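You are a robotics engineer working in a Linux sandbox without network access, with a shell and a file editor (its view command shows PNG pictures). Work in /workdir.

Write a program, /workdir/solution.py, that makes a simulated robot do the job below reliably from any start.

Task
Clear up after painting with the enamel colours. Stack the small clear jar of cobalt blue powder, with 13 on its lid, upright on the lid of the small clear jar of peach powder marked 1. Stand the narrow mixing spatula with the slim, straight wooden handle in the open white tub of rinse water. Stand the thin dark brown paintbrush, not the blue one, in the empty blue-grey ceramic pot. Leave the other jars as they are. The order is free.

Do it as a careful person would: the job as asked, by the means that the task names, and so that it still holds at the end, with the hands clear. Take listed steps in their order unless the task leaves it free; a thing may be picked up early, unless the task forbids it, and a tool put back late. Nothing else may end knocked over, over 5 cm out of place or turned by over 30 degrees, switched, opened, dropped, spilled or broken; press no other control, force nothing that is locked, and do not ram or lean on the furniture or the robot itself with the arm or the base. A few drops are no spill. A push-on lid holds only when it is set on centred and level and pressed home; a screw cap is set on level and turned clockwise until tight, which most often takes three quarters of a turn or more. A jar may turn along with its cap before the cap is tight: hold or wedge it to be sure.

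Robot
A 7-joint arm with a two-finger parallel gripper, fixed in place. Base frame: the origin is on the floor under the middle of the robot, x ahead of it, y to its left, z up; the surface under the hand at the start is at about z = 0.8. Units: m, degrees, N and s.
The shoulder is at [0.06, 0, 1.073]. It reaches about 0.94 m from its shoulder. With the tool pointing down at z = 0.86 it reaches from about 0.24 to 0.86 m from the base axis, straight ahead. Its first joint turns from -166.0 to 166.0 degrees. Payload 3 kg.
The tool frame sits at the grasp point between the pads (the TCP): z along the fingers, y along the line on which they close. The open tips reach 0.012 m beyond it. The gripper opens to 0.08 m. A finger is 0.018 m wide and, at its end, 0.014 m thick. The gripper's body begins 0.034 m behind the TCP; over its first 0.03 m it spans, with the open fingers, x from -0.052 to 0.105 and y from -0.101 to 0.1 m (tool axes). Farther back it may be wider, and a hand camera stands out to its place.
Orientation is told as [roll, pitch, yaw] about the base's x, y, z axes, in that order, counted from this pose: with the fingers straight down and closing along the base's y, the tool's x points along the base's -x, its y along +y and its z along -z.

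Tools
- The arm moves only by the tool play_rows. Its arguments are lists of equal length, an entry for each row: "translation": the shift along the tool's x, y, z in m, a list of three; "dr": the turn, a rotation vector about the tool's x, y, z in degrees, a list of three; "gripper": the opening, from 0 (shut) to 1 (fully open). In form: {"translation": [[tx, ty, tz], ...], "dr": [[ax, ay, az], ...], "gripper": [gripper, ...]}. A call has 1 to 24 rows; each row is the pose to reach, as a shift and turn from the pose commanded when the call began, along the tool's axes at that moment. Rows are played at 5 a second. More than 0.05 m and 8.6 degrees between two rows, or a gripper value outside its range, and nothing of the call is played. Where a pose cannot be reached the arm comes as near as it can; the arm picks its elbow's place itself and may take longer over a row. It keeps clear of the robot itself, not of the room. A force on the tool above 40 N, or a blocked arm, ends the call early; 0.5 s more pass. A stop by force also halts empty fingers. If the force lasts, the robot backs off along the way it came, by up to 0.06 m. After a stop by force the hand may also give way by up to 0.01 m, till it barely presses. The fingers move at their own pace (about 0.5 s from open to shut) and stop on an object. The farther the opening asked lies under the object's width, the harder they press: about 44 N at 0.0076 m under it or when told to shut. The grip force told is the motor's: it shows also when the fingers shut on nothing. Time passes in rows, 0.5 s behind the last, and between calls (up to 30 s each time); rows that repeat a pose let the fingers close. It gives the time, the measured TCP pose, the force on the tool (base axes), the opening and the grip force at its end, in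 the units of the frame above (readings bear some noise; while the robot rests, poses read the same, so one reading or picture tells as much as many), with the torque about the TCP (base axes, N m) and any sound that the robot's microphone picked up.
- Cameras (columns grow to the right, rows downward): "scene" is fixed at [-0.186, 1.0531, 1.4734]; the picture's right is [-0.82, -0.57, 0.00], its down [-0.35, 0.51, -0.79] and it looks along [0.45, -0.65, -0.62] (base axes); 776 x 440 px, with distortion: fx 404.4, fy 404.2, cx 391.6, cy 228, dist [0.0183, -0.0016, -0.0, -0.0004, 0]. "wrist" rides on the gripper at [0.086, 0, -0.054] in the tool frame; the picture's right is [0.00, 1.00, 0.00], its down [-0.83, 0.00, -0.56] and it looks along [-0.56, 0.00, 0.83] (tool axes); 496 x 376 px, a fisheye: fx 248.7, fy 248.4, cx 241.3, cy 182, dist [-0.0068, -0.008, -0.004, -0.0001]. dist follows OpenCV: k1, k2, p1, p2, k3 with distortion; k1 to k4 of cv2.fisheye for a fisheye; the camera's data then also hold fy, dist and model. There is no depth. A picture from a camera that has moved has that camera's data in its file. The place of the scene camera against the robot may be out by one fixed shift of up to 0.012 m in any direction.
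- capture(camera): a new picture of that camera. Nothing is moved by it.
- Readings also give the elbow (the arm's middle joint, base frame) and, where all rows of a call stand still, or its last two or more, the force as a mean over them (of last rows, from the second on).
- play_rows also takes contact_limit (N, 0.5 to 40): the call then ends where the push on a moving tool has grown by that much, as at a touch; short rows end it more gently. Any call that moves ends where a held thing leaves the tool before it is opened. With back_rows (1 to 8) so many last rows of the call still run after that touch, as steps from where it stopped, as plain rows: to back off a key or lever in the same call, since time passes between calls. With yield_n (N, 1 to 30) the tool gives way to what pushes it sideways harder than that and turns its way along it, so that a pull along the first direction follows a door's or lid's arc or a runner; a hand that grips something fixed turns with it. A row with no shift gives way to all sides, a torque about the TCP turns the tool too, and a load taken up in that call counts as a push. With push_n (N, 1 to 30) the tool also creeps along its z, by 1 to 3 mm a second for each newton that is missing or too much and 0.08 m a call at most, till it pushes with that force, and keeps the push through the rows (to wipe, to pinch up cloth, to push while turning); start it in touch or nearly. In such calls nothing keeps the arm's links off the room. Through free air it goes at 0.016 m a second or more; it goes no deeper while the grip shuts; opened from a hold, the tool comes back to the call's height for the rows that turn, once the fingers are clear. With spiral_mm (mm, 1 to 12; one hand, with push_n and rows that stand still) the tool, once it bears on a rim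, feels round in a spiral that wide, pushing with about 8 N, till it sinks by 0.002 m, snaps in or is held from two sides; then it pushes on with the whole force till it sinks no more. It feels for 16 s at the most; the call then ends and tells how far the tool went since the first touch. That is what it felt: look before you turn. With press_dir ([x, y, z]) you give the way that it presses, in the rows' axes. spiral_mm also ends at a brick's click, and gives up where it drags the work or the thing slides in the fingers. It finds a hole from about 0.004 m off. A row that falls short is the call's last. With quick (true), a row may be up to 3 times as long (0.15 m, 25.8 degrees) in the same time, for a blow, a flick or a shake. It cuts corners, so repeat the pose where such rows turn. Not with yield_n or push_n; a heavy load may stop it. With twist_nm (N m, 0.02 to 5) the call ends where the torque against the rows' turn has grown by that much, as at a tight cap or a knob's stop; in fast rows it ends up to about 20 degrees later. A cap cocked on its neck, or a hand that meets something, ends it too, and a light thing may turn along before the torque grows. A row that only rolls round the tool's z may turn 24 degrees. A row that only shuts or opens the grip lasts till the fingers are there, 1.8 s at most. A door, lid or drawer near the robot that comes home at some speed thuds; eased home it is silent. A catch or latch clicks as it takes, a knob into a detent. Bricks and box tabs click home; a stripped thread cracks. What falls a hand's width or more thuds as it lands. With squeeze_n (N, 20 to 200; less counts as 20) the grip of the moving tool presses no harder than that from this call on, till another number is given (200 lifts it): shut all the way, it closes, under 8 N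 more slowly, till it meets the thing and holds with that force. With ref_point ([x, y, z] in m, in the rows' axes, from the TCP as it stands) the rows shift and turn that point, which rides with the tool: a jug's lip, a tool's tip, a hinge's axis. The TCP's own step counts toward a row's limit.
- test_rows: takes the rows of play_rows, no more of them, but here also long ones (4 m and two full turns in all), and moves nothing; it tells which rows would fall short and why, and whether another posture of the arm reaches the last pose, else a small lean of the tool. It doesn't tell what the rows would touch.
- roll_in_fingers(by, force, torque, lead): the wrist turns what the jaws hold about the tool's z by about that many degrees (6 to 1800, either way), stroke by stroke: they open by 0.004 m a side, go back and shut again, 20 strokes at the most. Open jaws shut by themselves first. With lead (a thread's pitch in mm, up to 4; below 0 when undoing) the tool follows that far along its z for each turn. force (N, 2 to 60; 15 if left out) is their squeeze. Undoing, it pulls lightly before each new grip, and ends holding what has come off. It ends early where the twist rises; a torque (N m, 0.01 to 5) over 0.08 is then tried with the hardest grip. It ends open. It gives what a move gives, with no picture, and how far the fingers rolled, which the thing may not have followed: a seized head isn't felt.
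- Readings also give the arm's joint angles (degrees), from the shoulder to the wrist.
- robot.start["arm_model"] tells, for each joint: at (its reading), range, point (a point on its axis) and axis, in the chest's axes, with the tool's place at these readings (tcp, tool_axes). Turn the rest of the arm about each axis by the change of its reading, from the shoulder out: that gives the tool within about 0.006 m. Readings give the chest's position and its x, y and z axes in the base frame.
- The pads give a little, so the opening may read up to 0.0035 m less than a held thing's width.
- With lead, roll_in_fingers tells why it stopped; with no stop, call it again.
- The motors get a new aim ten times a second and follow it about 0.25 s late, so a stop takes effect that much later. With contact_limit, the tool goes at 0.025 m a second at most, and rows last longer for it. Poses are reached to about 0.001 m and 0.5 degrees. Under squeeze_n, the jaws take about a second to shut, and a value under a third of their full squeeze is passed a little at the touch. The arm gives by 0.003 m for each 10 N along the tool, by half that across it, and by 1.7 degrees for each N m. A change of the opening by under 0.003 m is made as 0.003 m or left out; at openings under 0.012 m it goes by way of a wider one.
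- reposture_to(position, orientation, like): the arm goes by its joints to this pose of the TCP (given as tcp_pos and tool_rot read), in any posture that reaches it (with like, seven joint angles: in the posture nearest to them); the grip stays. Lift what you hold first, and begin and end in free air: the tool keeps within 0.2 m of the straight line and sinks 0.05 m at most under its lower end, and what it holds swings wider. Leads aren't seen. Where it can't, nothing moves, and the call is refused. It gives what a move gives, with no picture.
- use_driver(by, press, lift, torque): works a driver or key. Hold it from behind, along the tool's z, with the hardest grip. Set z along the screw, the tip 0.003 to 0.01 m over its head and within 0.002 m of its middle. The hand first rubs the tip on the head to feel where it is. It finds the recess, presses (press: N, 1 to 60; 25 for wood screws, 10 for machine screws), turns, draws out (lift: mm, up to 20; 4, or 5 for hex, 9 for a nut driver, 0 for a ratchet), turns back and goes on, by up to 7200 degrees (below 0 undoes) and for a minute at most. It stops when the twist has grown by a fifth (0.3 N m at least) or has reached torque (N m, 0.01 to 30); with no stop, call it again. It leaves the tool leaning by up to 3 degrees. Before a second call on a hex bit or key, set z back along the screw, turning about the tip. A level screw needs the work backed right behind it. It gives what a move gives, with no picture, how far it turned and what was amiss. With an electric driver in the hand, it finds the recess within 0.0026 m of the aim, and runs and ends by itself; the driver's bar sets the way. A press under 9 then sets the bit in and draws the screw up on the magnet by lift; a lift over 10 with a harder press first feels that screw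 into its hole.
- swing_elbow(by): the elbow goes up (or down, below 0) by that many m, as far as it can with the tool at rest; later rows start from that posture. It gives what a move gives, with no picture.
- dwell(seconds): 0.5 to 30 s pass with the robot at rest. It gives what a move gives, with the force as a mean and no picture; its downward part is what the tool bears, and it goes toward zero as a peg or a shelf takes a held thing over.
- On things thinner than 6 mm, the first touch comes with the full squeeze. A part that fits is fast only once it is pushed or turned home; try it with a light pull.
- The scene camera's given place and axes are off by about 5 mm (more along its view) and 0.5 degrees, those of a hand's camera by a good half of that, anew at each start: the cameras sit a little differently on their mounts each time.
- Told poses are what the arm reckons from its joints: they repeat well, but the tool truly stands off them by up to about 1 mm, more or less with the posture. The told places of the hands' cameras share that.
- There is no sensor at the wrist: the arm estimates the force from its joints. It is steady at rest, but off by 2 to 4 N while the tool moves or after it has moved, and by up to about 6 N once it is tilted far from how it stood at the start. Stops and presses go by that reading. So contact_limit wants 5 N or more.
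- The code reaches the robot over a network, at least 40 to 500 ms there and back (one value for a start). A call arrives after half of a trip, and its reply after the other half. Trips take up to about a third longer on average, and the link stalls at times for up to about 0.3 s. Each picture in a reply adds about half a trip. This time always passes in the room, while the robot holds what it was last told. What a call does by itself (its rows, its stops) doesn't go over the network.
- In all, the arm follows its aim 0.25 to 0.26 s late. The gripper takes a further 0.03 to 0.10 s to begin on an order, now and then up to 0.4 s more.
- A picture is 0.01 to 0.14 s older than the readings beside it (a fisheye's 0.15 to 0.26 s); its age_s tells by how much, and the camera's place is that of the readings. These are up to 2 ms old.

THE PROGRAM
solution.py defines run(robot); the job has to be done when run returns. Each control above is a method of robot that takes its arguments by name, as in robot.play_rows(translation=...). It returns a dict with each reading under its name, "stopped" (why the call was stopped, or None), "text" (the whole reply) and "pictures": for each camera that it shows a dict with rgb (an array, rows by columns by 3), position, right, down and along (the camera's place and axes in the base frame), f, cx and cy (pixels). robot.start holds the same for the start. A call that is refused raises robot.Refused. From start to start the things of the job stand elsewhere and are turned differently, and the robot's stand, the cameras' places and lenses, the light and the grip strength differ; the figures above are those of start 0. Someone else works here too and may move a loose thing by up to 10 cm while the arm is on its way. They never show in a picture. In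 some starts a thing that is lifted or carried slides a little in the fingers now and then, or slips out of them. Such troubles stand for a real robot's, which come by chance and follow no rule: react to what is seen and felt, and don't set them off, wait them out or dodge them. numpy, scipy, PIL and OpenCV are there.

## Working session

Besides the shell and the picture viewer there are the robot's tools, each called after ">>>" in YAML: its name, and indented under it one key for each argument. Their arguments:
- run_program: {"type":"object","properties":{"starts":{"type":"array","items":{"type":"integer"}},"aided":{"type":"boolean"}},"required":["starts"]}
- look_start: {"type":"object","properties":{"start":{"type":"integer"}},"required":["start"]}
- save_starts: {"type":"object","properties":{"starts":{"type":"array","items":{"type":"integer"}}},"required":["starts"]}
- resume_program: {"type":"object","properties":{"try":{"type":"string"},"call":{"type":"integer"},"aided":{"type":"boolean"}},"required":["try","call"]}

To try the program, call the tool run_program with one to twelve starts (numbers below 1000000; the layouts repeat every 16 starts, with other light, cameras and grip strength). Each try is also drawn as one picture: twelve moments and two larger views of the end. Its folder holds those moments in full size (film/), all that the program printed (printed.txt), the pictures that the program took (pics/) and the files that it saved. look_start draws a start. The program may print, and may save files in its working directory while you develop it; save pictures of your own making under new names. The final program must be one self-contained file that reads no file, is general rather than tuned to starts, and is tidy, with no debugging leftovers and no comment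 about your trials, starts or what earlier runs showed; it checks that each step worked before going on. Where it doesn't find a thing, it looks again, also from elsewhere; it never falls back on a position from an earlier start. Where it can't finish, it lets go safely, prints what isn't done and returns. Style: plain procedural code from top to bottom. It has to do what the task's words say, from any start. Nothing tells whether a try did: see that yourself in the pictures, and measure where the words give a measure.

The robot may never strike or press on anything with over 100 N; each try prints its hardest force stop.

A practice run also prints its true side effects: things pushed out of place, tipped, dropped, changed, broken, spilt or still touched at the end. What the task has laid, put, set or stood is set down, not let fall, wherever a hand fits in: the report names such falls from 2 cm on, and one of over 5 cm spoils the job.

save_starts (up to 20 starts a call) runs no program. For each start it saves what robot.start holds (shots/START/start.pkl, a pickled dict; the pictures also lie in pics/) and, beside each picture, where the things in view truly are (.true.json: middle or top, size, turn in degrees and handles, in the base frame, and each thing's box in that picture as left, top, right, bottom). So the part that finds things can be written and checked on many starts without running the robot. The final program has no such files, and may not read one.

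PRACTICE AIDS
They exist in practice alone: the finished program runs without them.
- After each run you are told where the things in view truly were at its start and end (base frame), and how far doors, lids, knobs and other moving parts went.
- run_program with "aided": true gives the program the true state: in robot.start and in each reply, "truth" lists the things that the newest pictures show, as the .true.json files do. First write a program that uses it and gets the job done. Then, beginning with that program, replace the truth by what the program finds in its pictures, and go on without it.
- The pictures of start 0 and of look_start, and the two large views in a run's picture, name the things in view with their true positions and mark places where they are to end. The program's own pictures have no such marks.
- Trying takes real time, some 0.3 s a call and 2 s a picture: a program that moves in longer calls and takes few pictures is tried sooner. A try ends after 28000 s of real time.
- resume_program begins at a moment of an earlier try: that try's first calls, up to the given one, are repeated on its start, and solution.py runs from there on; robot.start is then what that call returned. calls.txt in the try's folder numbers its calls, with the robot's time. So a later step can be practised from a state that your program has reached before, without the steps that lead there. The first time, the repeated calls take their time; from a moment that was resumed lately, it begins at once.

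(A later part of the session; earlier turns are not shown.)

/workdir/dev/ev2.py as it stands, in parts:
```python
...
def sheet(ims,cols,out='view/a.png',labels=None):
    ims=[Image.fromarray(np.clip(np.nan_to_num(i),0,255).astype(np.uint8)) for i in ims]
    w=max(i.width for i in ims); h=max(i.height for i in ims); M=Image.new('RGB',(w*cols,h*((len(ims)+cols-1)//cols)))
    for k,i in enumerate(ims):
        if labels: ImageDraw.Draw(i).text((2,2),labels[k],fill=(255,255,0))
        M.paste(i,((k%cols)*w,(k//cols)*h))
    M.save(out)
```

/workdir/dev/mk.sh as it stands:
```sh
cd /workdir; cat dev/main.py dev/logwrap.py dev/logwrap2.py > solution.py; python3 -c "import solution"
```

>>> run_program:
  starts: [92,93,94,95,96,97,98,99,100,101,102,103]

```text
start 92: the program ran to its end; ended at 345 s after 195 calls; force stops 0; side effects: none; picture: runs/017_start92/film.png
truly, at the start (base frame, m): cobalt blue powder jar middle [0.561, 0.362, 0.809], turned -90.0 degrees; jar lid middle [0.483, 0.357, 0.815], turned -90.0 degrees; mixing spatula middle [0.387, 0.367, 0.804], turned -30.0 degrees; rinse water tub middle [0.597, 0.027, 0.844], turned 44.0 degrees; fine brush middle [0.535, 0.536, 0.803], turned -63.0 degrees; brush pot middle [0.417, 0.541, 0.842], turned -68.0 degrees; powder spoon middle [0.35, 0.251, 0.803], turned -86.0 degrees; jar lid middle [0.481, 0.317, 0.815], turned -90.0 degrees; peach powder jar middle [0.483, 0.357, 0.809], turned -90.0 degrees
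truly, at the end (base frame, m): cobalt blue powder jar middle [0.483, 0.357, 0.829], turned -90.0 degrees; jar lid middle [0.483, 0.357, 0.815], turned -90.0 degrees; mixing spatula middle [0.601, 0.033, 0.858], turned -117.0 degrees; rinse water tub middle [0.597, 0.027, 0.844], turned 44.0 degrees; fine brush middle [0.409, 0.561, 0.883], turned 113.0 degrees; brush pot middle [0.417, 0.541, 0.842], turned -68.0 degrees; clear flux jar lid middle [0.49, 0.665, 0.839], turned -90.0 degrees; clear flux jar middle [0.49, 0.665, 0.821], turned -90.0 degrees; jar lid middle [0.483, 0.357, 0.834], turned -90.0 degrees; eraser middle [0.565, 0.612, 0.805], turned -28.0 degrees; jar lid middle [0.521, 0.357, 0.815], turned -90.0 degrees; peach powder jar middle [0.483, 0.357, 0.809], turned -90.0 degrees; graphite box lid middle [0.628, 0.535, 0.809], turned -96.0 degrees; olive green powder jar middle [0.521, 0.357, 0.809], turned -90.0 degrees; jar lid middle [0.481, 0.317, 0.815], turned -90.0 degrees; blank white disc middle [0.575, 0.685, 0.801], turned -90.0 degrees
truly, parts that move: pencil tin lid turns from 0 (shut) to 110 (open) degrees: -0 at the start, -0 to -0 on the way, -0 at the end; timer dial turns from 0 (shut) to 300 (open) degrees: 0 at the start, 0 to 0 on the way, 0 at the end; scale power key slides from 0 (shut) to 2 (open) mm: -0 at the start, -0 to -0 on the way, -0 at the end; timer start key slides from 0 (shut) to 2 (open) mm: -0 at the start, -0 to -0 on the way, -0 at the end; scale tare key slides from 0 (shut) to 2 (open) mm: -0 at the start, -0 to -0 on the way, -0 at the end
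All three steps are done and checked.

start 93: the program ran to its end; ended at 376 s after 196 calls; force stops 0; side effects: none; picture: runs/017_start93/film.png
truly, at the start (base frame, m): cobalt blue powder jar middle [0.212, 0.653, 0.809], turned -45.0 degrees; jar lid middle [0.16, 0.594, 0.815], turned -45.0 degrees; mixing spatula middle [0.329, 0.335, 0.804], turned 139.0 degrees; rinse water tub middle [0.56, 0.509, 0.844], turned -26.0 degrees; fine brush middle [0.07, 0.757, 0.803], turned -18.0 degrees; brush pot middle [0.001, 0.524, 0.842], turned 131.0 degrees; jar lid middle [0.275, 0.491, 0.815], turned -45.0 degrees; jar lid middle [0.291, 0.455, 0.815], turned -45.0 degrees; jar lid middle [0.241, 0.51, 0.815], turned -45.0 degrees; jar lid middle [0.306, 0.515, 0.815], turned -45.0 degrees; jar lid middle [0.272, 0.533, 0.815], turned -45.0 degrees; jar lid middle [0.331, 0.485, 0.815], turned -45.0 degrees; jar lid middle [0.214, 0.537, 0.815], turned -45.0 degrees; jar lid middle [0.244, 0.56, 0.815], turned -45.0 degrees; jar lid middle [0.349, 0.519, 0.815], turned -45.0 degrees; jar lid middle [0.291, 0.569, 0.815], turned -45.0 degrees
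truly, at the end (base frame, m): cobalt blue powder jar middle [0.159, 0.593, 0.829], turned -45.0 degrees; jar lid middle [0.16, 0.594, 0.815], turned -45.0 degrees; mixing spatula middle [0.559, 0.516, 0.858], turned -75.0 degrees; rinse water tub middle [0.56, 0.509, 0.844], turned -26.0 degrees; fine brush middle [-0.019, 0.534, 0.883], turned 153.0 degrees; brush pot middle [0.001, 0.524, 0.842], turned 131.0 degrees; jar lid middle [0.159, 0.593, 0.834], turned -45.0 degrees; powder spoon middle [0.14, 0.425, 0.803], turned -41.0 degrees; jar lid middle [0.187, 0.565, 0.815], turned -45.0 degrees; peach powder jar middle [0.16, 0.594, 0.809], turned -45.0 degrees; jar lid middle [0.187, 0.621, 0.815], turned -45.0 degrees; jar lid middle [0.214, 0.537, 0.815], turned -45.0 degrees; jar lid middle [0.214, 0.592, 0.815], turned -45.0 degrees; olive green powder jar middle [0.187, 0.621, 0.809], turned -45.0 degrees; orange powder jar middle [0.214, 0.537, 0.809], turned -45.0 degrees; jar lid middle [0.241, 0.51, 0.815], turned -45.0 degrees
truly, parts that move: timer dial turns from 0 (shut) to 300 (open) degrees: 0 at the start, 0 to 0 on the way, 0 at the end; timer start key slides from 0 (shut) to 2 (open) mm: -0 at the start, -0 to -0 on the way, -0 at the end; scale power key slides from 0 (shut) to 2 (open) mm: -0 at the start, -0 to -0 on the way, -0 at the end; scale tare key slides from 0 (shut) to 2 (open) mm: -0 at the start, -0 to -0 on the way, -0 at the end; pencil tin lid turns from 0 (shut) to 110 (open) degrees: -0 at the start, -0 to -0 on the way, -0 at the end; pipette bulb slides from 0 (shut) to 3 (open) mm: -0 at the start, -0 to -0 on the way, -0 at the end
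All three steps are done and checked.

start 94: the program ran to its end; ended at 385 s after 193 calls; force stops 0; side effects: none; picture: runs/017_start94/film.png
truly, at the start (base frame, m): jar lid middle [0.195, 0.558, 0.815], turned -45.0 degrees; mixing spatula middle [0.156, 0.364, 0.804], turned -47.0 degrees; rinse water tub middle [0.6, 0.475, 0.844], turned 135.0 degrees; fine brush middle [0.105, 0.722, 0.803], turned -18.0 degrees; brush pot middle [0.039, 0.646, 0.842], turned 176.0 degrees; powder spoon middle [0.176, 0.39, 0.803], turned -41.0 degrees; jar lid middle [0.222, 0.53, 0.815], turned -45.0 degrees
truly, at the end (base frame, m): cobalt blue powder jar middle [0.196, 0.559, 0.829], turned -45.0 degrees; jar lid middle [0.195, 0.558, 0.815], turned -45.0 degrees; mixing spatula middle [0.596, 0.481, 0.858], turned -77.0 degrees; rinse water tub middle [0.6, 0.475, 0.844], turned 135.0 degrees; fine brush middle [0.019, 0.655, 0.883], turned 151.0 degrees; brush pot middle [0.039, 0.646, 0.842], turned 176.0 degrees; clear flux jar lid middle [-0.018, 0.781, 0.839], turned -45.0 degrees; jar lid middle [0.196, 0.559, 0.834], turned -45.0 degrees; clear flux jar middle [-0.018, 0.781, 0.821], turned -45.0 degrees; eraser middle [0.073, 0.797, 0.805], turned 17.0 degrees; jar lid middle [0.226, 0.586, 0.815], turned -42.0 degrees; graphite box lid middle [0.172, 0.787, 0.809], turned -51.0 degrees; jar lid middle [0.222, 0.53, 0.815], turned -45.0 degrees; jar lid middle [0.249, 0.557, 0.815], turned -45.0 degrees; blank white disc middle [0.028, 0.856, 0.801], turned -45.0 degrees; jar lid middle [0.272, 0.589, 0.815], turned -45.0 degrees
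truly, parts that move: timer dial turns from 0 (shut) to 300 (open) degrees: 0 at the start, 0 to 0 on the way, 0 at the end; timer start key slides from 0 (shut) to 2 (open) mm: -0 at the start, -0 to -0 on the way, -0 at the end; scale power key slides from 0 (shut) to 2 (open) mm: -0 at the start, -0 to -0 on the way, -0 at the end; scale tare key slides from 0 (shut) to 2 (open) mm: -0 at the start, -0 to -0 on the way, -0 at the end; pencil tin lid turns from 0 (shut) to 110 (open) degrees: -0 at the start, -0 to -0 on the way, -0 at the end; pipette bulb slides from 0 (shut) to 3 (open) mm: -0 at the start, -0 to -0 on the way, -0 at the end
All three steps are done and checked.

start 95: the program ran to its end; ended at 404 s after 200 calls; force stops 0; side effects: none; picture: runs/017_start95/film.png
truly, at the start (base frame, m): jar lid middle [0.483, 0.307, 0.815], turned -90.0 degrees; mixing spatula middle [0.318, 0.198, 0.804], turned -92.0 degrees; rinse water tub middle [0.738, -0.035, 0.844], turned 105.0 degrees; fine brush middle [0.535, 0.486, 0.803], turned -63.0 degrees; brush pot middle [0.353, 0.46, 0.842], turned -138.0 degrees; red paint pot lid middle [0.365, 0.04, 0.827], turned -90.0 degrees; jar lid middle [0.477, 0.117, 0.815], turned -90.0 degrees; jar lid middle [0.491, 0.153, 0.815], turned -90.0 degrees; jar lid middle [0.481, 0.19, 0.815], turned -90.0 degrees; jar lid middle [0.527, 0.109, 0.815], turned -90.0 degrees; red paint pot middle [0.365, 0.04, 0.815], turned -90.0 degrees; jar lid middle [0.53, 0.148, 0.815], turned -90.0 degrees; jar lid middle [0.519, 0.184, 0.815], turned -90.0 degrees; jar lid middle [0.481, 0.229, 0.815], turned -90.0 degrees; leaf green paint pot lid middle [0.365, -0.016, 0.827],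 turned -90.0 degrees; jar lid middle [0.519, 0.223, 0.815], turned -90.0 degrees
truly, at the end (base frame, m): cobalt blue powder jar middle [0.483, 0.307, 0.829], turned -90.0 degrees; jar lid middle [0.483, 0.307, 0.815], turned -90.0 degrees; mixing spatula middle [0.742, -0.03, 0.858], turned -123.0 degrees; rinse water tub middle [0.738, -0.035, 0.844], turned 105.0 degrees; fine brush middle [0.345, 0.481, 0.883], turned 113.0 degrees; brush pot middle [0.353, 0.46, 0.842], turned -138.0 degrees; jar lid middle [0.483, 0.307, 0.834], turned -90.0 degrees; clear flux jar lid middle [0.49, 0.615, 0.839], turned -90.0 degrees; clear flux jar middle [0.49, 0.615, 0.821], turned -90.0 degrees; peach powder jar middle [0.483, 0.307, 0.809], turned -90.0 degrees; jar lid middle [0.521, 0.307, 0.815], turned -90.0 degrees; jar lid middle [0.481, 0.267, 0.815], turned -90.0 degrees; yellow powder jar middle [0.481, 0.267, 0.809], turned -90.0 degrees; powder spoon middle [0.35, 0.201, 0.803], turned -86.0 degrees; eraser middle [0.565, 0.562, 0.805], turned -28.0 degrees; jar lid middle [0.52, 0.268, 0.815], turned -90.0 degrees
truly, parts that move: timer dial turns from 0 (shut) to 300 (open) degrees: 0 at the start, 0 to 0 on the way, 0 at the end; timer start key slides from 0 (shut) to 2 (open) mm: -0 at the start, -0 to -0 on the way, -0 at the end; scale power key slides from 0 (shut) to 2 (open) mm: -0 at the start, -0 to -0 on the way, -0 at the end; scale tare key slides from 0 (shut) to 2 (open) mm: -0 at the start, -0 to -0 on the way, -0 at the end; pencil tin lid turns from 0 (shut) to 110 (open) degrees: -0 at the start, -0 to -0 on the way, -0 at the end; pipette bulb slides from 0 (shut) to 3 (open) mm: -0 at the start, -0 to -0 on the way, -0 at the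 end
All three steps are done and checked.

start 96: the program ran to its end; ended at 377 s after 191 calls; force stops 0; side effects: none; picture: runs/017_start96/film.png
truly, at the start (base frame, m): cobalt blue powder jar middle [0.282, 0.653, 0.809], turned -45.0 degrees; jar lid middle [0.23, 0.594, 0.815], turned -45.0 degrees; mixing spatula middle [0.191, 0.4, 0.804], turned -47.0 degrees; rinse water tub middle [0.535, 0.469, 0.844], turned -35.0 degrees; fine brush middle [0.14, 0.757, 0.803], turned -18.0 degrees; brush pot middle [0.147, 0.58, 0.842], turned -42.0 degrees; red paint pot lid middle [0.336, 0.322, 0.827], turned -45.0 degrees; powder spoon middle [0.211, 0.425, 0.803], turned -41.0 degrees; red paint pot middle [0.336, 0.322, 0.815], turned -45.0 degrees; leaf green paint pot lid middle [0.375, 0.282, 0.827], turned -45.0 degrees; jar lid middle [0.361, 0.456, 0.815], turned -45.0 degrees; jar lid middle [0.312, 0.51, 0.815], turned -45.0 degrees; leaf green paint pot middle [0.375, 0.282, 0.815], turned -45.0 degrees; jar lid middle [0.345, 0.491, 0.815], turned -45.0 degrees; jar lid middle [0.284, 0.537, 0.815], turned -45.0 degrees; pink powder jar middle [0.361, 0.456, 0.809], turned -45.0 degrees
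truly, at the end (base frame, m): cobalt blue powder jar middle [0.23, 0.594, 0.829], turned -85.0 degrees; jar lid middle [0.231, 0.594, 0.815], turned -45.0 degrees; mixing spatula middle [0.531, 0.475, 0.858], turned -71.0 degrees; rinse water tub middle [0.535, 0.469, 0.844], turned -35.0 degrees; fine brush middle [0.13, 0.595, 0.883], turned 139.0 degrees; brush pot middle [0.147, 0.58, 0.842], turned -42.0 degrees; jar lid middle [0.23, 0.594, 0.834], turned -85.0 degrees; jar lid middle [0.257, 0.565, 0.815], turned -45.0 degrees; jar lid middle [0.258, 0.621, 0.815], turned -45.0 degrees; peach powder jar middle [0.231, 0.594, 0.809], turned -45.0 degrees; jar lid middle [0.284, 0.593, 0.815], turned -45.0 degrees; yellow powder jar middle [0.257, 0.565, 0.809], turned -45.0 degrees; jar lid middle [0.284, 0.537, 0.815], turned -45.0 degrees; olive green powder jar middle [0.258, 0.621, 0.809], turned -45.0 degrees; leaf green powder jar middle [0.284, 0.593, 0.809], turned -45.0 degrees; powder spoon middle [0.211, 0.425, 0.803], turned -41.0 degrees
truly, parts that move: timer dial turns from 0 (shut) to 300 (open) degrees: 0 at the start, 0 to 0 on the way, 0 at the end; timer start key slides from 0 (shut) to 2 (open) mm: -0 at the start, -0 to -0 on the way, -0 at the end; scale power key slides from 0 (shut) to 2 (open) mm: -0 at the start, -0 to -0 on the way, -0 at the end; scale tare key slides from 0 (shut) to 2 (open) mm: -0 at the start, -0 to -0 on the way, -0 at the end
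All three steps are done and checked.

start 97: the program ran to its end; ended at 563 s after 283 calls; force stops 0; side effects: none; picture: runs/017_start97/film.png
truly, at the start (base frame, m): cobalt blue powder jar middle [0.611, 0.262, 0.809], turned -90.0 degrees; jar lid middle [0.533, 0.257, 0.815], turned -90.0 degrees; mixing spatula middle [0.414, 0.368, 0.804], turned -11.0 degrees; rinse water tub middle [0.67, -0.095, 0.844], turned -90.0 degrees; fine brush middle [0.585, 0.436, 0.803], turned -63.0 degrees; brush pot middle [0.416, 0.495, 0.842], turned -118.0 degrees; leaf green paint pot lid middle [0.415, -0.066, 0.827], turned -90.0 degrees; red paint pot lid middle [0.415, -0.01, 0.827], turned -90.0 degrees; sky blue paint pot lid middle [0.415, -0.122, 0.827], turned -90.0 degrees; leaf green paint pot middle [0.415, -0.066, 0.815], turned -90.0 degrees; white mixing dish middle [0.55, -0.06, 0.81], turned -90.0 degrees; red paint pot middle [0.415, -0.01, 0.815], turned -90.0 degrees; blue mixing dish middle [0.525, -0.125, 0.81], turned -90.0 degrees; sky blue paint pot middle [0.415, -0.122, 0.815], turned -90.0 degrees; jar lid middle [0.527, 0.067, 0.815], turned -90.0 degrees; jar lid middle [0.577, 0.059, 0.815], turned -90.0 degrees
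truly, at the end (base frame, m): cobalt blue powder jar middle [0.533, 0.257, 0.829], turned -90.0 degrees; jar lid middle [0.533, 0.257, 0.815], turned -90.0 degrees; mixing spatula middle [0.674, -0.089, 0.858], turned -129.0 degrees; rinse water tub middle [0.67, -0.095, 0.844], turned -90.0 degrees; fine brush middle [0.409, 0.516, 0.883], turned 111.0 degrees; brush pot middle [0.416, 0.495, 0.842], turned -118.0 degrees; clear flux jar lid middle [0.54, 0.565, 0.839], turned -90.0 degrees; clear flux jar middle [0.54, 0.565, 0.821], turned -90.0 degrees; steel burnisher middle [0.432, 0.649, 0.808], turned -80.0 degrees; eraser middle [0.615, 0.512, 0.805], turned -28.0 degrees; red enamel sifter middle [0.539, 0.688, 0.815], turned 145.0 degrees; jar lid middle [0.533, 0.257, 0.834], turned -90.0 degrees; blank white disc middle [0.625, 0.585, 0.801], turned -90.0 degrees; sprayer button middle [0.7, 0.725, 0.966], slid to -0.0 (shut 0.0, open 0.004); graphite box lid middle [0.678, 0.435, 0.809], turned -96.0 degrees; peach powder jar middle [0.533, 0.257, 0.809], turned -90.0 degrees
truly, parts that move: scale tare key slides from 0 (shut) to 2 (open) mm: -0 at the start, -0 to -0 on the way, -0 at the end; scale power key slides from 0 (shut) to 2 (open) mm: -0 at the start, -0 to -0 on the way, -0 at the end; timer start key slides from 0 (shut) to 2 (open) mm: -0 at the start, -0 to -0 on the way, -0 at the end; sprayer button slides from 0 (shut) to 4 (open) mm: -0 at the start, -0 to -0 on the way, -0 at the end
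All three steps are done and checked.

start 98: the program ran to its end; ended at 346 s after 193 calls; force stops 0; side effects: none; picture: runs/017_start98/film.png
truly, at the start (base frame, m): cobalt blue powder jar middle [0.611, 0.362, 0.809], turned -90.0 degrees; jar lid middle [0.533, 0.357, 0.815], turned -90.0 degrees; mixing spatula middle [0.354, 0.314, 0.804], turned -90.0 degrees; rinse water tub middle [0.819, 0.014, 0.844], turned 173.0 degrees; fine brush middle [0.585, 0.536, 0.803], turned -63.0 degrees; brush pot middle [0.463, 0.539, 0.842], turned 122.0 degrees; leaf green paint pot lid middle [0.415, 0.034, 0.827], turned -90.0 degrees; sky blue paint pot lid middle [0.415, -0.022, 0.827], turned -90.0 degrees; red paint pot lid middle [0.415, 0.09, 0.827], turned -90.0 degrees; leaf green paint pot middle [0.415, 0.034, 0.815], turned -90.0 degrees; sky blue paint pot middle [0.415, -0.022, 0.815], turned -90.0 degrees; red paint pot middle [0.415, 0.09, 0.815], turned -90.0 degrees; blue mixing dish middle [0.525, -0.025, 0.81], turned -90.0 degrees; white mixing dish middle [0.55, 0.04, 0.81], turned -90.0 degrees; jar lid middle [0.527, 0.167, 0.815], turned -90.0 degrees; jar lid middle [0.577, 0.159, 0.815], turned -90.0 degrees
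truly, at the end (base frame, m): cobalt blue powder jar middle [0.534, 0.357, 0.829], turned -90.0 degrees; jar lid middle [0.533, 0.357, 0.815], turned -90.0 degrees; mixing spatula middle [0.823, 0.02, 0.858], turned -118.0 degrees; rinse water tub middle [0.819, 0.014, 0.844], turned 173.0 degrees; fine brush middle [0.454, 0.559, 0.883], turned 112.0 degrees; brush pot middle [0.463, 0.539, 0.842], turned 122.0 degrees; clear flux jar lid middle [0.54, 0.665, 0.839], turned -90.0 degrees; jar lid middle [0.534, 0.357, 0.834], turned -90.0 degrees; clear flux jar middle [0.54, 0.665, 0.821], turned -90.0 degrees; eraser middle [0.615, 0.612, 0.805], turned -28.0 degrees; jar lid middle [0.571, 0.357, 0.815], turned -90.0 degrees; olive green powder jar middle [0.571, 0.357, 0.809], turned -90.0 degrees; jar lid middle [0.531, 0.317, 0.815], turned -90.0 degrees; graphite box lid middle [0.678, 0.535, 0.809], turned -96.0 degrees; graphite stick box middle [0.678, 0.535, 0.807], turned -96.0 degrees; yellow powder jar middle [0.531, 0.317, 0.809], turned -90.0 degrees
truly, parts that move: scale power key slides from 0 (shut) to 2 (open) mm: -0 at the start, -0 to -0 on the way, -0 at the end; timer start key slides from 0 (shut) to 2 (open) mm: -0 at the start, -0 to -0 on the way, -0 at the end; timer dial turns from 0 (shut) to 300 (open) degrees: 0 at the start, 0 to 0 on the way, 0 at the end; scale tare key slides from 0 (shut) to 2 (open) mm: -0 at the start, -0 to -0 on the way, -0 at the end; pencil tin lid turns from 0 (shut) to 110 (open) degrees: -0 at the start, -0 to -0 on the way, -0 at the end; pipette bulb slides from 0 (shut) to 3 (open) mm: -0 at the start, -0 to -0 on the way, -0 at the end
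All three steps are done and checked.

start 99: the program ran to its end; ended at 362 s after 195 calls; force stops 0; side effects: none; picture: runs/017_start99/film.png
truly, at the start (base frame, m): cobalt blue powder jar middle [0.561, 0.262, 0.809], turned -90.0 degrees; jar lid middle [0.483, 0.257, 0.815], turned -90.0 degrees; mixing spatula middle [0.338, 0.337, 0.804], turned 178.0 degrees; rinse water tub middle [0.729, -0.082, 0.844], turned -171.0 degrees; fine brush middle [0.535, 0.436, 0.803], turned -63.0 degrees; brush pot middle [0.356, 0.449, 0.842], turned -56.0 degrees; jar lid middle [0.56, 0.032, 0.815], turned -90.0 degrees; jar lid middle [0.527, 0.059, 0.815], turned -90.0 degrees; jar lid middle [0.564, 0.071, 0.815], turned -90.0 degrees; grey powder jar middle [0.559, 0.031, 0.809], turned -90.0 degrees; white mixing dish middle [0.5, -0.06, 0.81], turned -90.0 degrees; jar lid middle [0.477, 0.067, 0.815], turned -90.0 degrees; jar lid middle [0.53, 0.098, 0.815], turned -90.0 degrees; black powder jar middle [0.564, 0.071, 0.809], turned -90.0 degrees; jar lid middle [0.571, 0.11, 0.815], turned -90.0 degrees; jar lid middle [0.491, 0.103, 0.815], turned -90.0 degrees
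truly, at the end (base frame, m): cobalt blue powder jar middle [0.483, 0.257, 0.829], turned -90.0 degrees; jar lid middle [0.483, 0.257, 0.815], turned -90.0 degrees; mixing spatula middle [0.733, -0.076, 0.858], turned -126.0 degrees; rinse water tub middle [0.729, -0.082, 0.844], turned -171.0 degrees; fine brush middle [0.345, 0.468, 0.883], turned 117.0 degrees; brush pot middle [0.356, 0.449, 0.842], turned -56.0 degrees; clear flux jar lid middle [0.49, 0.565, 0.839], turned -90.0 degrees; clear flux jar middle [0.49, 0.565, 0.821], turned -90.0 degrees; jar lid middle [0.483, 0.257, 0.834], turned -90.0 degrees; eraser middle [0.565, 0.512, 0.805], turned -28.0 degrees; steel burnisher middle [0.382, 0.649, 0.808], turned -80.0 degrees; peach powder jar middle [0.483, 0.257, 0.809], turned -90.0 degrees; jar lid middle [0.521, 0.257, 0.815], turned -90.0 degrees; jar lid middle [0.481, 0.217, 0.815], turned -90.0 degrees; olive green powder jar middle [0.521, 0.257, 0.809], turned -90.0 degrees; yellow powder jar middle [0.481, 0.217, 0.809], turned -90.0 degrees
truly, parts that move: scale power key slides from 0 (shut) to 2 (open) mm: -0 at the start, -0 to -0 on the way, -0 at the end; scale tare key slides from 0 (shut) to 2 (open) mm: -0 at the start, -0 to -0 on the way, -0 at the end; timer start key slides from 0 (shut) to 2 (open) mm: -0 at the start, -0 to -0 on the way, -0 at the end; timer dial turns from 0 (shut) to 300 (open) degrees: 0 at the start, 0 to 0 on the way, 0 at the end; pencil tin lid turns from 0 (shut) to 110 (open) degrees: -0 at the start, -0 to -0 on the way, -0 at the end; pipette bulb slides from 0 (shut) to 3 (open) mm: -0 at the start, -0 to -0 on the way, -0 at the end
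All three steps are done and checked.

start 100: the program ran to its end; ended at 393 s after 196 calls; force stops 0; side effects: none; picture: runs/017_start100/film.png
truly, at the start (base frame, m): cobalt blue powder jar middle [0.611, 0.362, 0.809], turned -90.0 degrees; jar lid middle [0.533, 0.357, 0.815], turned -90.0 degrees; mixing spatula middle [0.428, 0.436, 0.804], turned -173.0 degrees; rinse water tub middle [0.761, 0.019, 0.844], turned 77.0 degrees; fine brush middle [0.585, 0.536, 0.803], turned -63.0 degrees; brush pot middle [0.434, 0.526, 0.842], turned 120.0 degrees; powder spoon middle [0.4, 0.251, 0.803], turned -86.0 degrees
truly, at the end (base frame, m): cobalt blue powder jar middle [0.533, 0.357, 0.829], turned -90.0 degrees; jar lid middle [0.533, 0.357, 0.815], turned -90.0 degrees; mixing spatula middle [0.764, 0.025, 0.858], turned -118.0 degrees; rinse water tub middle [0.761, 0.019, 0.844], turned 77.0 degrees; fine brush middle [0.424, 0.545, 0.883], turned 115.0 degrees; brush pot middle [0.434, 0.526, 0.842], turned 120.0 degrees; clear flux jar lid middle [0.54, 0.665, 0.839], turned -90.0 degrees; jar lid middle [0.533, 0.357, 0.834], turned -90.0 degrees; clear flux jar middle [0.54, 0.665, 0.821], turned -90.0 degrees; jar lid middle [0.571, 0.356, 0.815], turned -90.0 degrees; eraser middle [0.615, 0.612, 0.805], turned -28.0 degrees; jar lid middle [0.531, 0.317, 0.815], turned -90.0 degrees; olive green powder jar middle [0.571, 0.356, 0.809], turned -90.0 degrees; yellow powder jar middle [0.531, 0.317, 0.809], turned -90.0 degrees; jar lid middle [0.57, 0.318, 0.815], turned -90.0 degrees; graphite box lid middle [0.678, 0.535, 0.809], turned -96.0 degrees
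truly, parts that move: timer dial turns from 0 (shut) to 300 (open) degrees: 0 at the start, 0 to 0 on the way, 0 at the end; timer start key slides from 0 (shut) to 2 (open) mm: -0 at the start, -0 to -0 on the way, -0 at the end; scale power key slides from 0 (shut) to 2 (open) mm: -0 at the start, -0 to -0 on the way, -0 at the end; scale tare key slides from 0 (shut) to 2 (open) mm: -0 at the start, -0 to -0 on the way, -0 at the end; pencil tin lid turns from 0 (shut) to 110 (open) degrees: -0 at the start, -0 to -0 on the way, -0 at the end; pipette bulb slides from 0 (shut) to 3 (open) mm: -0 at the start, -0 to -0 on the way, -0 at the end
All three steps are done and checked.

start 101: the program ran to its end; ended at 383 s after 198 calls; force stops 0; side effects: none; picture: runs/017_start101/film.png
truly, at the start (base frame, m): jar lid middle [0.583, 0.257, 0.815], turned -90.0 degrees; mixing spatula middle [0.41, 0.202, 0.804], turned 99.0 degrees; rinse water tub middle [0.72, -0.095, 0.844], turned -90.0 degrees; fine brush middle [0.635, 0.436, 0.803], turned -63.0 degrees; brush pot middle [0.457, 0.516, 0.842], turned 177.0 degrees; powder spoon middle [0.45, 0.151, 0.803], turned -86.0 degrees; peach powder jar middle [0.583, 0.257, 0.809], turned -90.0 degrees; jar lid middle [0.581, 0.217, 0.815], turned -90.0 degrees; jar lid middle [0.621, 0.257, 0.815], turned -90.0 degrees; yellow powder jar middle [0.581, 0.217, 0.809], turned -90.0 degrees; jar lid middle [0.581, 0.179, 0.815], turned -90.0 degrees; jar lid middle [0.62, 0.218, 0.815], turned -90.0 degrees; clear flux jar lid middle [0.59, 0.565, 0.839], turned -90.0 degrees; orange powder jar middle [0.581, 0.179, 0.809], turned -90.0 degrees; jar lid middle [0.661, 0.262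, 0.815], turned -90.0 degrees; jar lid middle [0.581, 0.14, 0.815], turned -90.0 degrees
truly, at the end (base frame, m): cobalt blue powder jar middle [0.584, 0.257, 0.829], turned -90.0 degrees; jar lid middle [0.583, 0.257, 0.815], turned -90.0 degrees; mixing spatula middle [0.724, -0.09, 0.858], turned -127.0 degrees; rinse water tub middle [0.72, -0.095, 0.844], turned -90.0 degrees; fine brush middle [0.45, 0.537, 0.883], turned 111.0 degrees; brush pot middle [0.457, 0.516, 0.842], turned 177.0 degrees; clear flux jar lid middle [0.59, 0.565, 0.839], turned -90.0 degrees; clear flux jar middle [0.59, 0.565, 0.821], turned -90.0 degrees; steel burnisher middle [0.482, 0.649, 0.808], turned -80.0 degrees; eraser middle [0.665, 0.512, 0.805], turned -28.0 degrees; red enamel sifter middle [0.589, 0.688, 0.815], turned 145.0 degrees; blank white disc middle [0.675, 0.585, 0.801], turned -90.0 degrees; sprayer button middle [0.75, 0.725, 0.966], slid to -0.0 (shut 0.0, open 0.004); jar lid middle [0.584, 0.257, 0.834], turned -90.0 degrees; graphite box lid middle [0.728, 0.435, 0.809], turned -96.0 degrees; leaf disc middle [0.705, 0.622, 0.801], turned -50.0 degrees
truly, parts that move: scale tare key slides from 0 (shut) to 2 (open) mm: -0 at the start, -0 to -0 on the way, -0 at the end; scale power key slides from 0 (shut) to 2 (open) mm: -0 at the start, -0 to -0 on the way, -0 at the end; sprayer button slides from 0 (shut) to 4 (open) mm: -0 at the start, -0 to -0 on the way, -0 at the end
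All three steps are done and checked.

start 102: the program ran to its end; ended at 369 s after 194 calls; force stops 0; side effects: none; picture: runs/017_start102/film.png
truly, at the start (base frame, m): cobalt blue powder jar middle [0.611, 0.312, 0.809], turned -90.0 degrees; jar lid middle [0.533, 0.307, 0.815], turned -90.0 degrees; mixing spatula middle [0.437, 0.349, 0.804], turned -119.0 degrees; rinse water tub middle [0.646, -0.007, 0.844], turned -6.0 degrees; fine brush middle [0.585, 0.486, 0.803], turned -63.0 degrees; brush pot middle [0.408, 0.483, 0.842], turned -4.0 degrees; powder spoon middle [0.4, 0.201, 0.803], turned -86.0 degrees; jar lid middle [0.531, 0.267, 0.815], turned -90.0 degrees; peach powder jar middle [0.533, 0.307, 0.809], turned -90.0 degrees; jar lid middle [0.531, 0.228, 0.815], turned -90.0 degrees; yellow powder jar middle [0.531, 0.267, 0.809], turned -90.0 degrees; jar lid middle [0.571, 0.306, 0.815], turned -90.0 degrees; jar lid middle [0.57, 0.268, 0.815], turned -90.0 degrees; orange powder jar middle [0.531, 0.228, 0.809], turned -90.0 degrees
truly, at the end (base frame, m): cobalt blue powder jar middle [0.533, 0.307, 0.829], turned -90.0 degrees; jar lid middle [0.533, 0.307, 0.815], turned -90.0 degrees; mixing spatula middle [0.648, 0.0, 0.858], turned -119.0 degrees; rinse water tub middle [0.646, -0.007, 0.844], turned -6.0 degrees; fine brush middle [0.4, 0.503, 0.883], turned 112.0 degrees; brush pot middle [0.408, 0.483, 0.842], turned -4.0 degrees; clear flux jar lid middle [0.54, 0.615, 0.839], turned -90.0 degrees; jar lid middle [0.533, 0.307, 0.834], turned -90.0 degrees; clear flux jar middle [0.54, 0.615, 0.821], turned -90.0 degrees; peach powder jar middle [0.533, 0.307, 0.809], turned -90.0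 degrees; eraser middle [0.615, 0.562, 0.805], turned -28.0 degrees; jar lid middle [0.571, 0.306, 0.815], turned -90.0 degrees; jar lid middle [0.531, 0.267, 0.815], turned -90.0 degrees; olive green powder jar middle [0.571, 0.306, 0.809], turned -90.0 degrees; steel burnisher middle [0.432, 0.699, 0.808], turned -80.0 degrees; yellow powder jar middle [0.531, 0.267, 0.809], turned -90.0 degrees
truly, parts that move: timer dial turns from 0 (shut) to 300 (open) degrees: 0 at the start, 0 to 0 on the way, 0 at the end; timer start key slides from 0 (shut) to 2 (open) mm: -0 at the start, -0 to -0 on the way, -0 at the end; scale power key slides from 0 (shut) to 2 (open) mm: -0 at the start, -0 to -0 on the way, -0 at the end; scale tare key slides from 0 (shut) to 2 (open) mm: -0 at the start, -0 to -0 on the way, -0 at the end; pencil tin lid turns from 0 (shut) to 110 (open) degrees: -0 at the start, -0 to -0 on the way, -0 at the end
All three steps are done and checked.

start 103: the program ran to its end; ended at 362 s after 190 calls; force stops 0; side effects: none; picture: runs/017_start103/film.png
truly, at the start (base frame, m): cobalt blue powder jar middle [0.561, 0.362, 0.809], turned -90.0 degrees; jar lid middle [0.483, 0.357, 0.815], turned -90.0 degrees; mixing spatula middle [0.414, 0.268, 0.804], turned 114.0 degrees; rinse water tub middle [0.584, 0.033, 0.844], turned -67.0 degrees; fine brush middle [0.535, 0.536, 0.803], turned -63.0 degrees; brush pot middle [0.437, 0.513, 0.842], turned -5.0 degrees; jar lid middle [0.481, 0.317, 0.815], turned -90.0 degrees; jar lid middle [0.481, 0.279, 0.815], turned -90.0 degrees; jar lid middle [0.521, 0.357, 0.815], turned -90.0 degrees; jar lid middle [0.52, 0.318, 0.815], turned -90.0 degrees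; jar lid middle [0.519, 0.273, 0.815], turned -90.0 degrees; jar lid middle [0.481, 0.24, 0.815], turned -90.0 degrees; olive green powder jar middle [0.521, 0.357, 0.809], turned -90.0 degrees; powder spoon middle [0.35, 0.251, 0.803], turned -86.0 degrees; leaf green powder jar middle [0.52, 0.318, 0.809], turned -90.0 degrees; jar lid middle [0.559, 0.324, 0.815], turned -90.0 degrees
truly, at the end (base frame, m): cobalt blue powder jar middle [0.484, 0.357, 0.829], turned -90.0 degrees; jar lid middle [0.483, 0.357, 0.815], turned -90.0 degrees; mixing spatula middle [0.587, 0.039, 0.858], turned -115.0 degrees; rinse water tub middle [0.584, 0.033, 0.844], turned -66.0 degrees; fine brush middle [0.431, 0.534, 0.883], turned 112.0 degrees; brush pot middle [0.437, 0.513, 0.842], turned -6.0 degrees; clear flux jar lid middle [0.49, 0.665, 0.839], turned -90.0 degrees; jar lid middle [0.484, 0.357, 0.834], turned -90.0 degrees; clear flux jar middle [0.49, 0.665, 0.821], turned -90.0 degrees; jar lid middle [0.521, 0.357, 0.815], turned -90.0 degrees; eraser middle [0.565, 0.612, 0.805], turned -28.0 degrees; olive green powder jar middle [0.521, 0.357, 0.809], turned -90.0 degrees; jar lid middle [0.481, 0.317, 0.815], turned -90.0 degrees; graphite box lid middle [0.628, 0.535, 0.809], turned -96.0 degrees; jar lid middle [0.52, 0.318, 0.815], turned -90.0 degrees; jar lid middle [0.559, 0.324, 0.815], turned -90.0 degrees
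truly, parts that move: pencil tin lid turns from 0 (shut) to 110 (open) degrees: -0 at the start, -0 to -0 on the way, -0 at the end; scale tare key slides from 0 (shut) to 2 (open) mm: -0 at the start, -0 to -0 on the way, -0 at the end; scale power key slides from 0 (shut) to 2 (open) mm: -0 at the start, -0 to -0 on the way, -0 at the end; pipette bulb slides from 0 (shut) to 3 (open) mm: -0 at the start, -0 to -0 on the way, -0 at the end
All three steps are done and checked.
```

View /workdir/runs/017_start97/film.png

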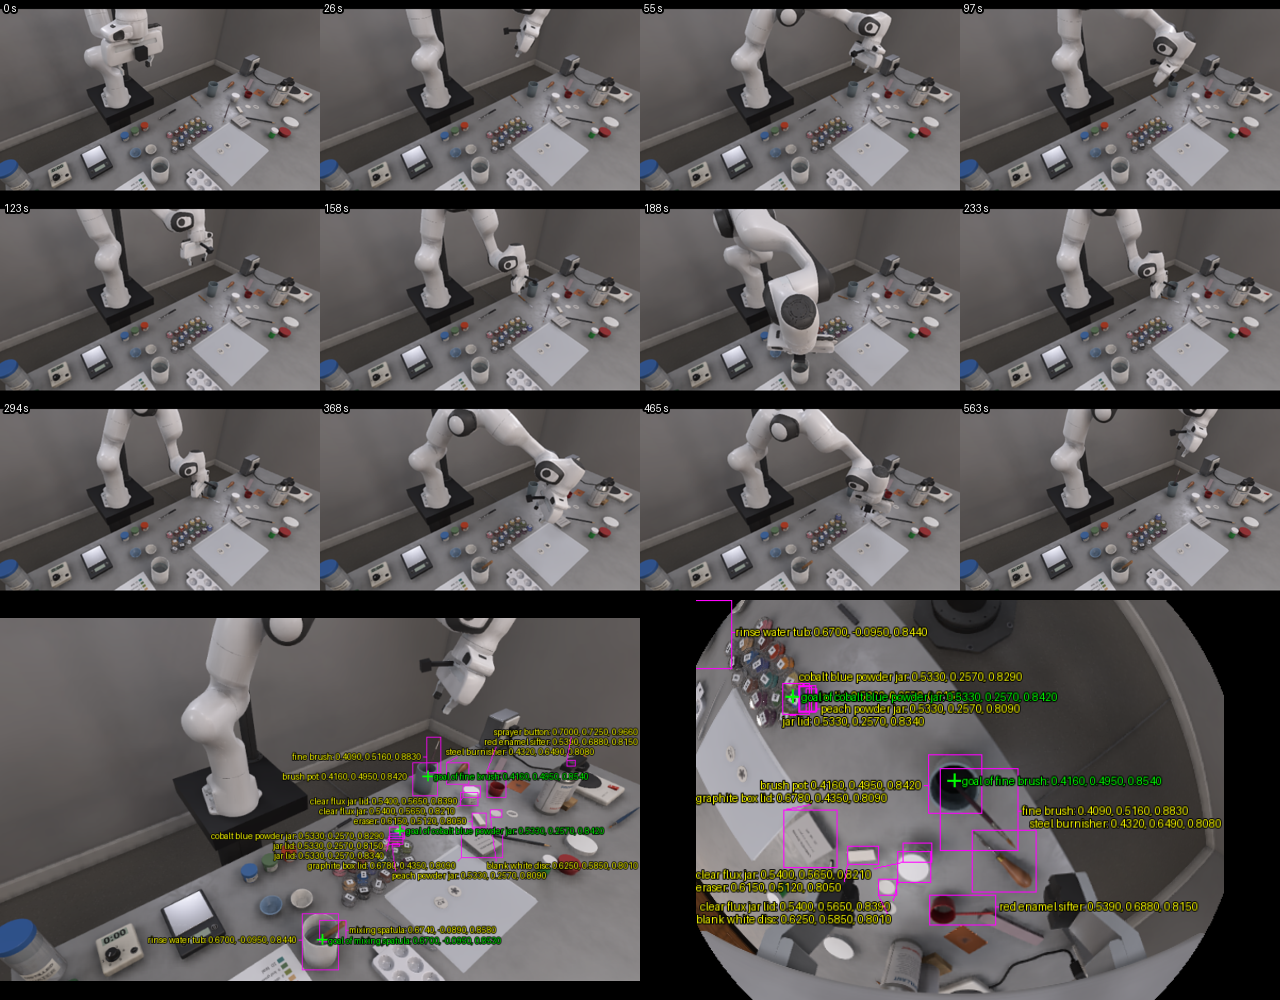

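```bash
cd /workdir; head -c 700 runs/017_start97/calls.txt; echo; ls runs/017_start97/pics | wc -l; grep -l "left the tool" runs/017_*/calls.txt; grep -c "" runs/017_*/calls.txt; ls runs/017_start97/pics | grep png | tr '\n' ' '
```

```text
1 1.9 s reposture_to
2 3.2 s play_rows
3 3.5 s capture
4 5.2 s reposture_to
5 6.4 s play_rows
6 6.8 s capture
7 8.6 s reposture_to
8 9.9 s play_rows
9 10.2 s capture
10 11.9 s reposture_to
11 13.1 s play_rows
12 13.4 s capture
13 15.3 s reposture_to
14 16.6 s play_rows
15 16.9 s capture
16 18.8 s reposture_to
17 20.0 s play_rows
18 20.3 s capture
19 22.0 s reposture_to
20 23.3 s play_rows
21 23.7 s capture
22 25.5 s reposture_to
23 26.8 s play_rows
24 27.1 s capture
25 28.9 s reposture_to
26 30.1 s play_rows
27 30.5 s capture
28 32.3 s reposture_to
29 33.6 s play_rows
30 33.9 s capture
31 35.7 s reposture_to
32 36.9 s play_rows
33 37.2 s capture
34 39.1 s reposture_to
35 40.4 s play_rows
36 
162
runs/017_start100/calls.txt:196
runs/017_start101/calls.txt:198
runs/017_start102/calls.txt:194
runs/017_start103/calls.txt:190
runs/017_start92/calls.txt:195
runs/017_start93/calls.txt:196
runs/017_start94/calls.txt:193
runs/017_start95/calls.txt:200
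runs/017_start96/calls.txt:191
runs/017_start97/calls.txt:283
runs/017_start98/calls.txt:193
runs/017_start99/calls.txt:195
000_scene.png 000_wrist.png 003_wrist.png 007_wrist.png 010_wrist.png 014_wrist.png 017_wrist.png 021_wrist.png 024_wrist.png 028_wrist.png 031_wrist.png 035_wrist.png 038_wrist.png 042_wrist.png 045_wrist.png 049_wrist.png 051_wrist.png 057_wrist.png 059_wrist.png 065_wrist.png 068_wrist.png 073_wrist.png 074_wrist.png 079_wrist.png 086_wrist.png 089_wrist.png 093_wrist.png 096_wrist.png 101_wrist.png 102_wrist.png 106_wrist.png 124_wrist.png 126_wrist.png 131_wrist.png 133_wrist.png 138_wrist.png 139_wrist.png 142_wrist.png 159_wrist.png 161_wrist.png 165_wrist.png 168_wrist.png 172_wrist.png 173_wrist.png 177_wrist.png 189_wrist.png 191_wrist.png 194_wrist.png 197_wrist.png 207_wrist.png 209_wrist.png 211_wrist.png 215_wrist.png 217_wrist.png 219_wrist.png 222_wrist.png 226_wrist.png 234_wrist.png 245_wrist.png 247_wrist.png 252_wrist.png 254_wrist.png 259_wrist.png 261_wrist.png 265_wrist.png 266_wrist.png 270_wrist.png 283_wrist.png 285_wrist.png 288_wrist.png 298_wrist.png 300_wrist.png 302_wrist.png 305_wrist.png 307_wrist.png 309_wrist.png 312_wrist.png 315_wrist.png 320_wrist.png 322_wrist.png 324_wrist.png 
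```

```bash
cd /workdir; python3 - <<'EOF'
import sys; sys.path.insert(0,'dev')
from ev2 import *
n=[65,68,73,79,86,89,101,102,106,124,131,138,142,159,165,172,173,177,189,191]
ims=[np.array(Image.open(f'runs/017_start97/pics/{k:03d}_wrist.png').convert('RGB').resize((397,301))) for k in n]
sheet(ims,5,labels=[str(k) for k in n])
EOF
sed -n 48,165p runs/017_start97/calls.txt | awk '{printf "%s:%s%s ", $1,$2,substr($4,1,1)}'
```

```text
48:64.3c 49:67.3p 50:67.7c 51:91.6p 52:94.5r 53:96.4p 54:96.7c 55:100.5p 56:100.8c 57:103.8p 58:106.8r 59:108.7p 60:109.0c 61:110.3c 62:111.9p 63:116.3p 64:116.7c 65:119.4p 66:120.9p 67:122.7p 68:127.0r 69:128.4p 70:128.8c 71:131.8p 72:132.1c 73:133.7p 74:136.7r 75:138.5p 76:138.8c 77:142.6p 78:142.9c 79:145.5p 80:148.7r 81:150.6p 82:150.9c 83:152.0c 84:153.6p 85:158.0p 86:158.4c 87:160.3p 88:165.1p 89:168.4p 90:169.6p 91:171.1p 92:172.3p 93:173.5p 94:175.4p 95:176.8p 96:178.4p 97:180.0p 98:181.9p 99:186.9r 100:188.3p 101:188.7c 102:191.8p 103:192.1c 104:193.7p 105:196.7r 106:198.6p 107:198.9c 108:202.4p 109:202.7c 110:205.3p 111:209.1r 112:210.9p 113:211.2c 114:212.3c 115:213.7p 116:218.2p 117:218.5c 118:220.7p 119:225.6p 120:228.8p 121:230.0p 122:231.4p 123:232.6p 124:233.8p 125:235.7p 126:237.5p 127:238.7p 128:240.5p 129:245.5r 130:246.9p 131:247.3c 132:250.3p 133:250.6c 134:252.2p 135:255.5r 136:258.1p 137:258.4c 138:262.1p 139:262.4c 140:265.3p 141:269.1r 142:270.9p 143:271.2c 144:272.5c 145:274.0p 146:278.4p 147:278.7c 148:280.8p 149:285.7p 150:289.0p 151:290.2p 152:291.7p 153:292.9p 154:294.1p 155:295.9p 156:298.6p 157:304.2p 158:304.5c 159:307.5p 160:307.9c 161:309.7p 162:310.0c 163:312.0p 164:316.2p 165:316.6c 
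```

View /workdir/view/a.png

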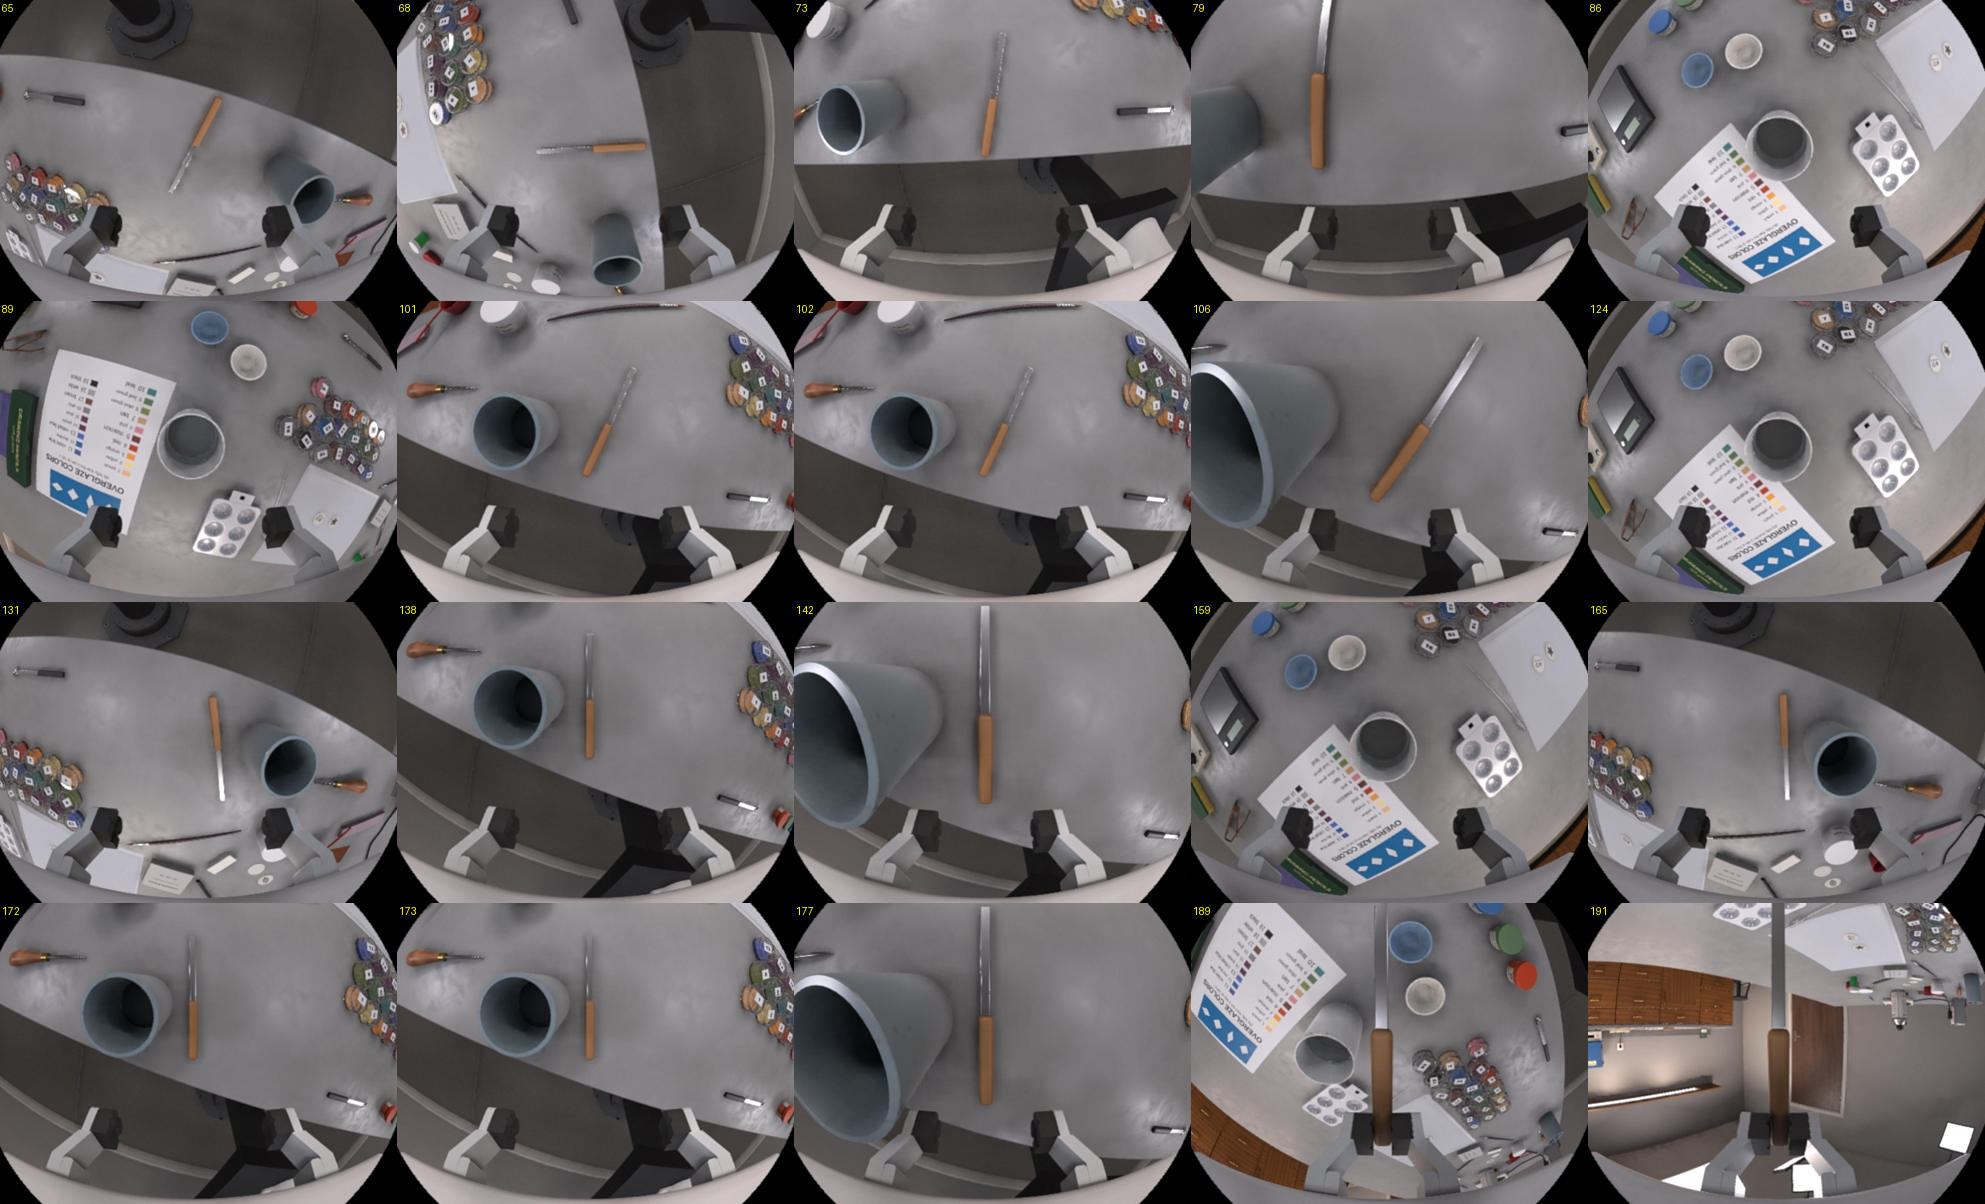

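```bash
cd /workdir; sh dev/mk.sh; echo ok
```

```text
ok
```

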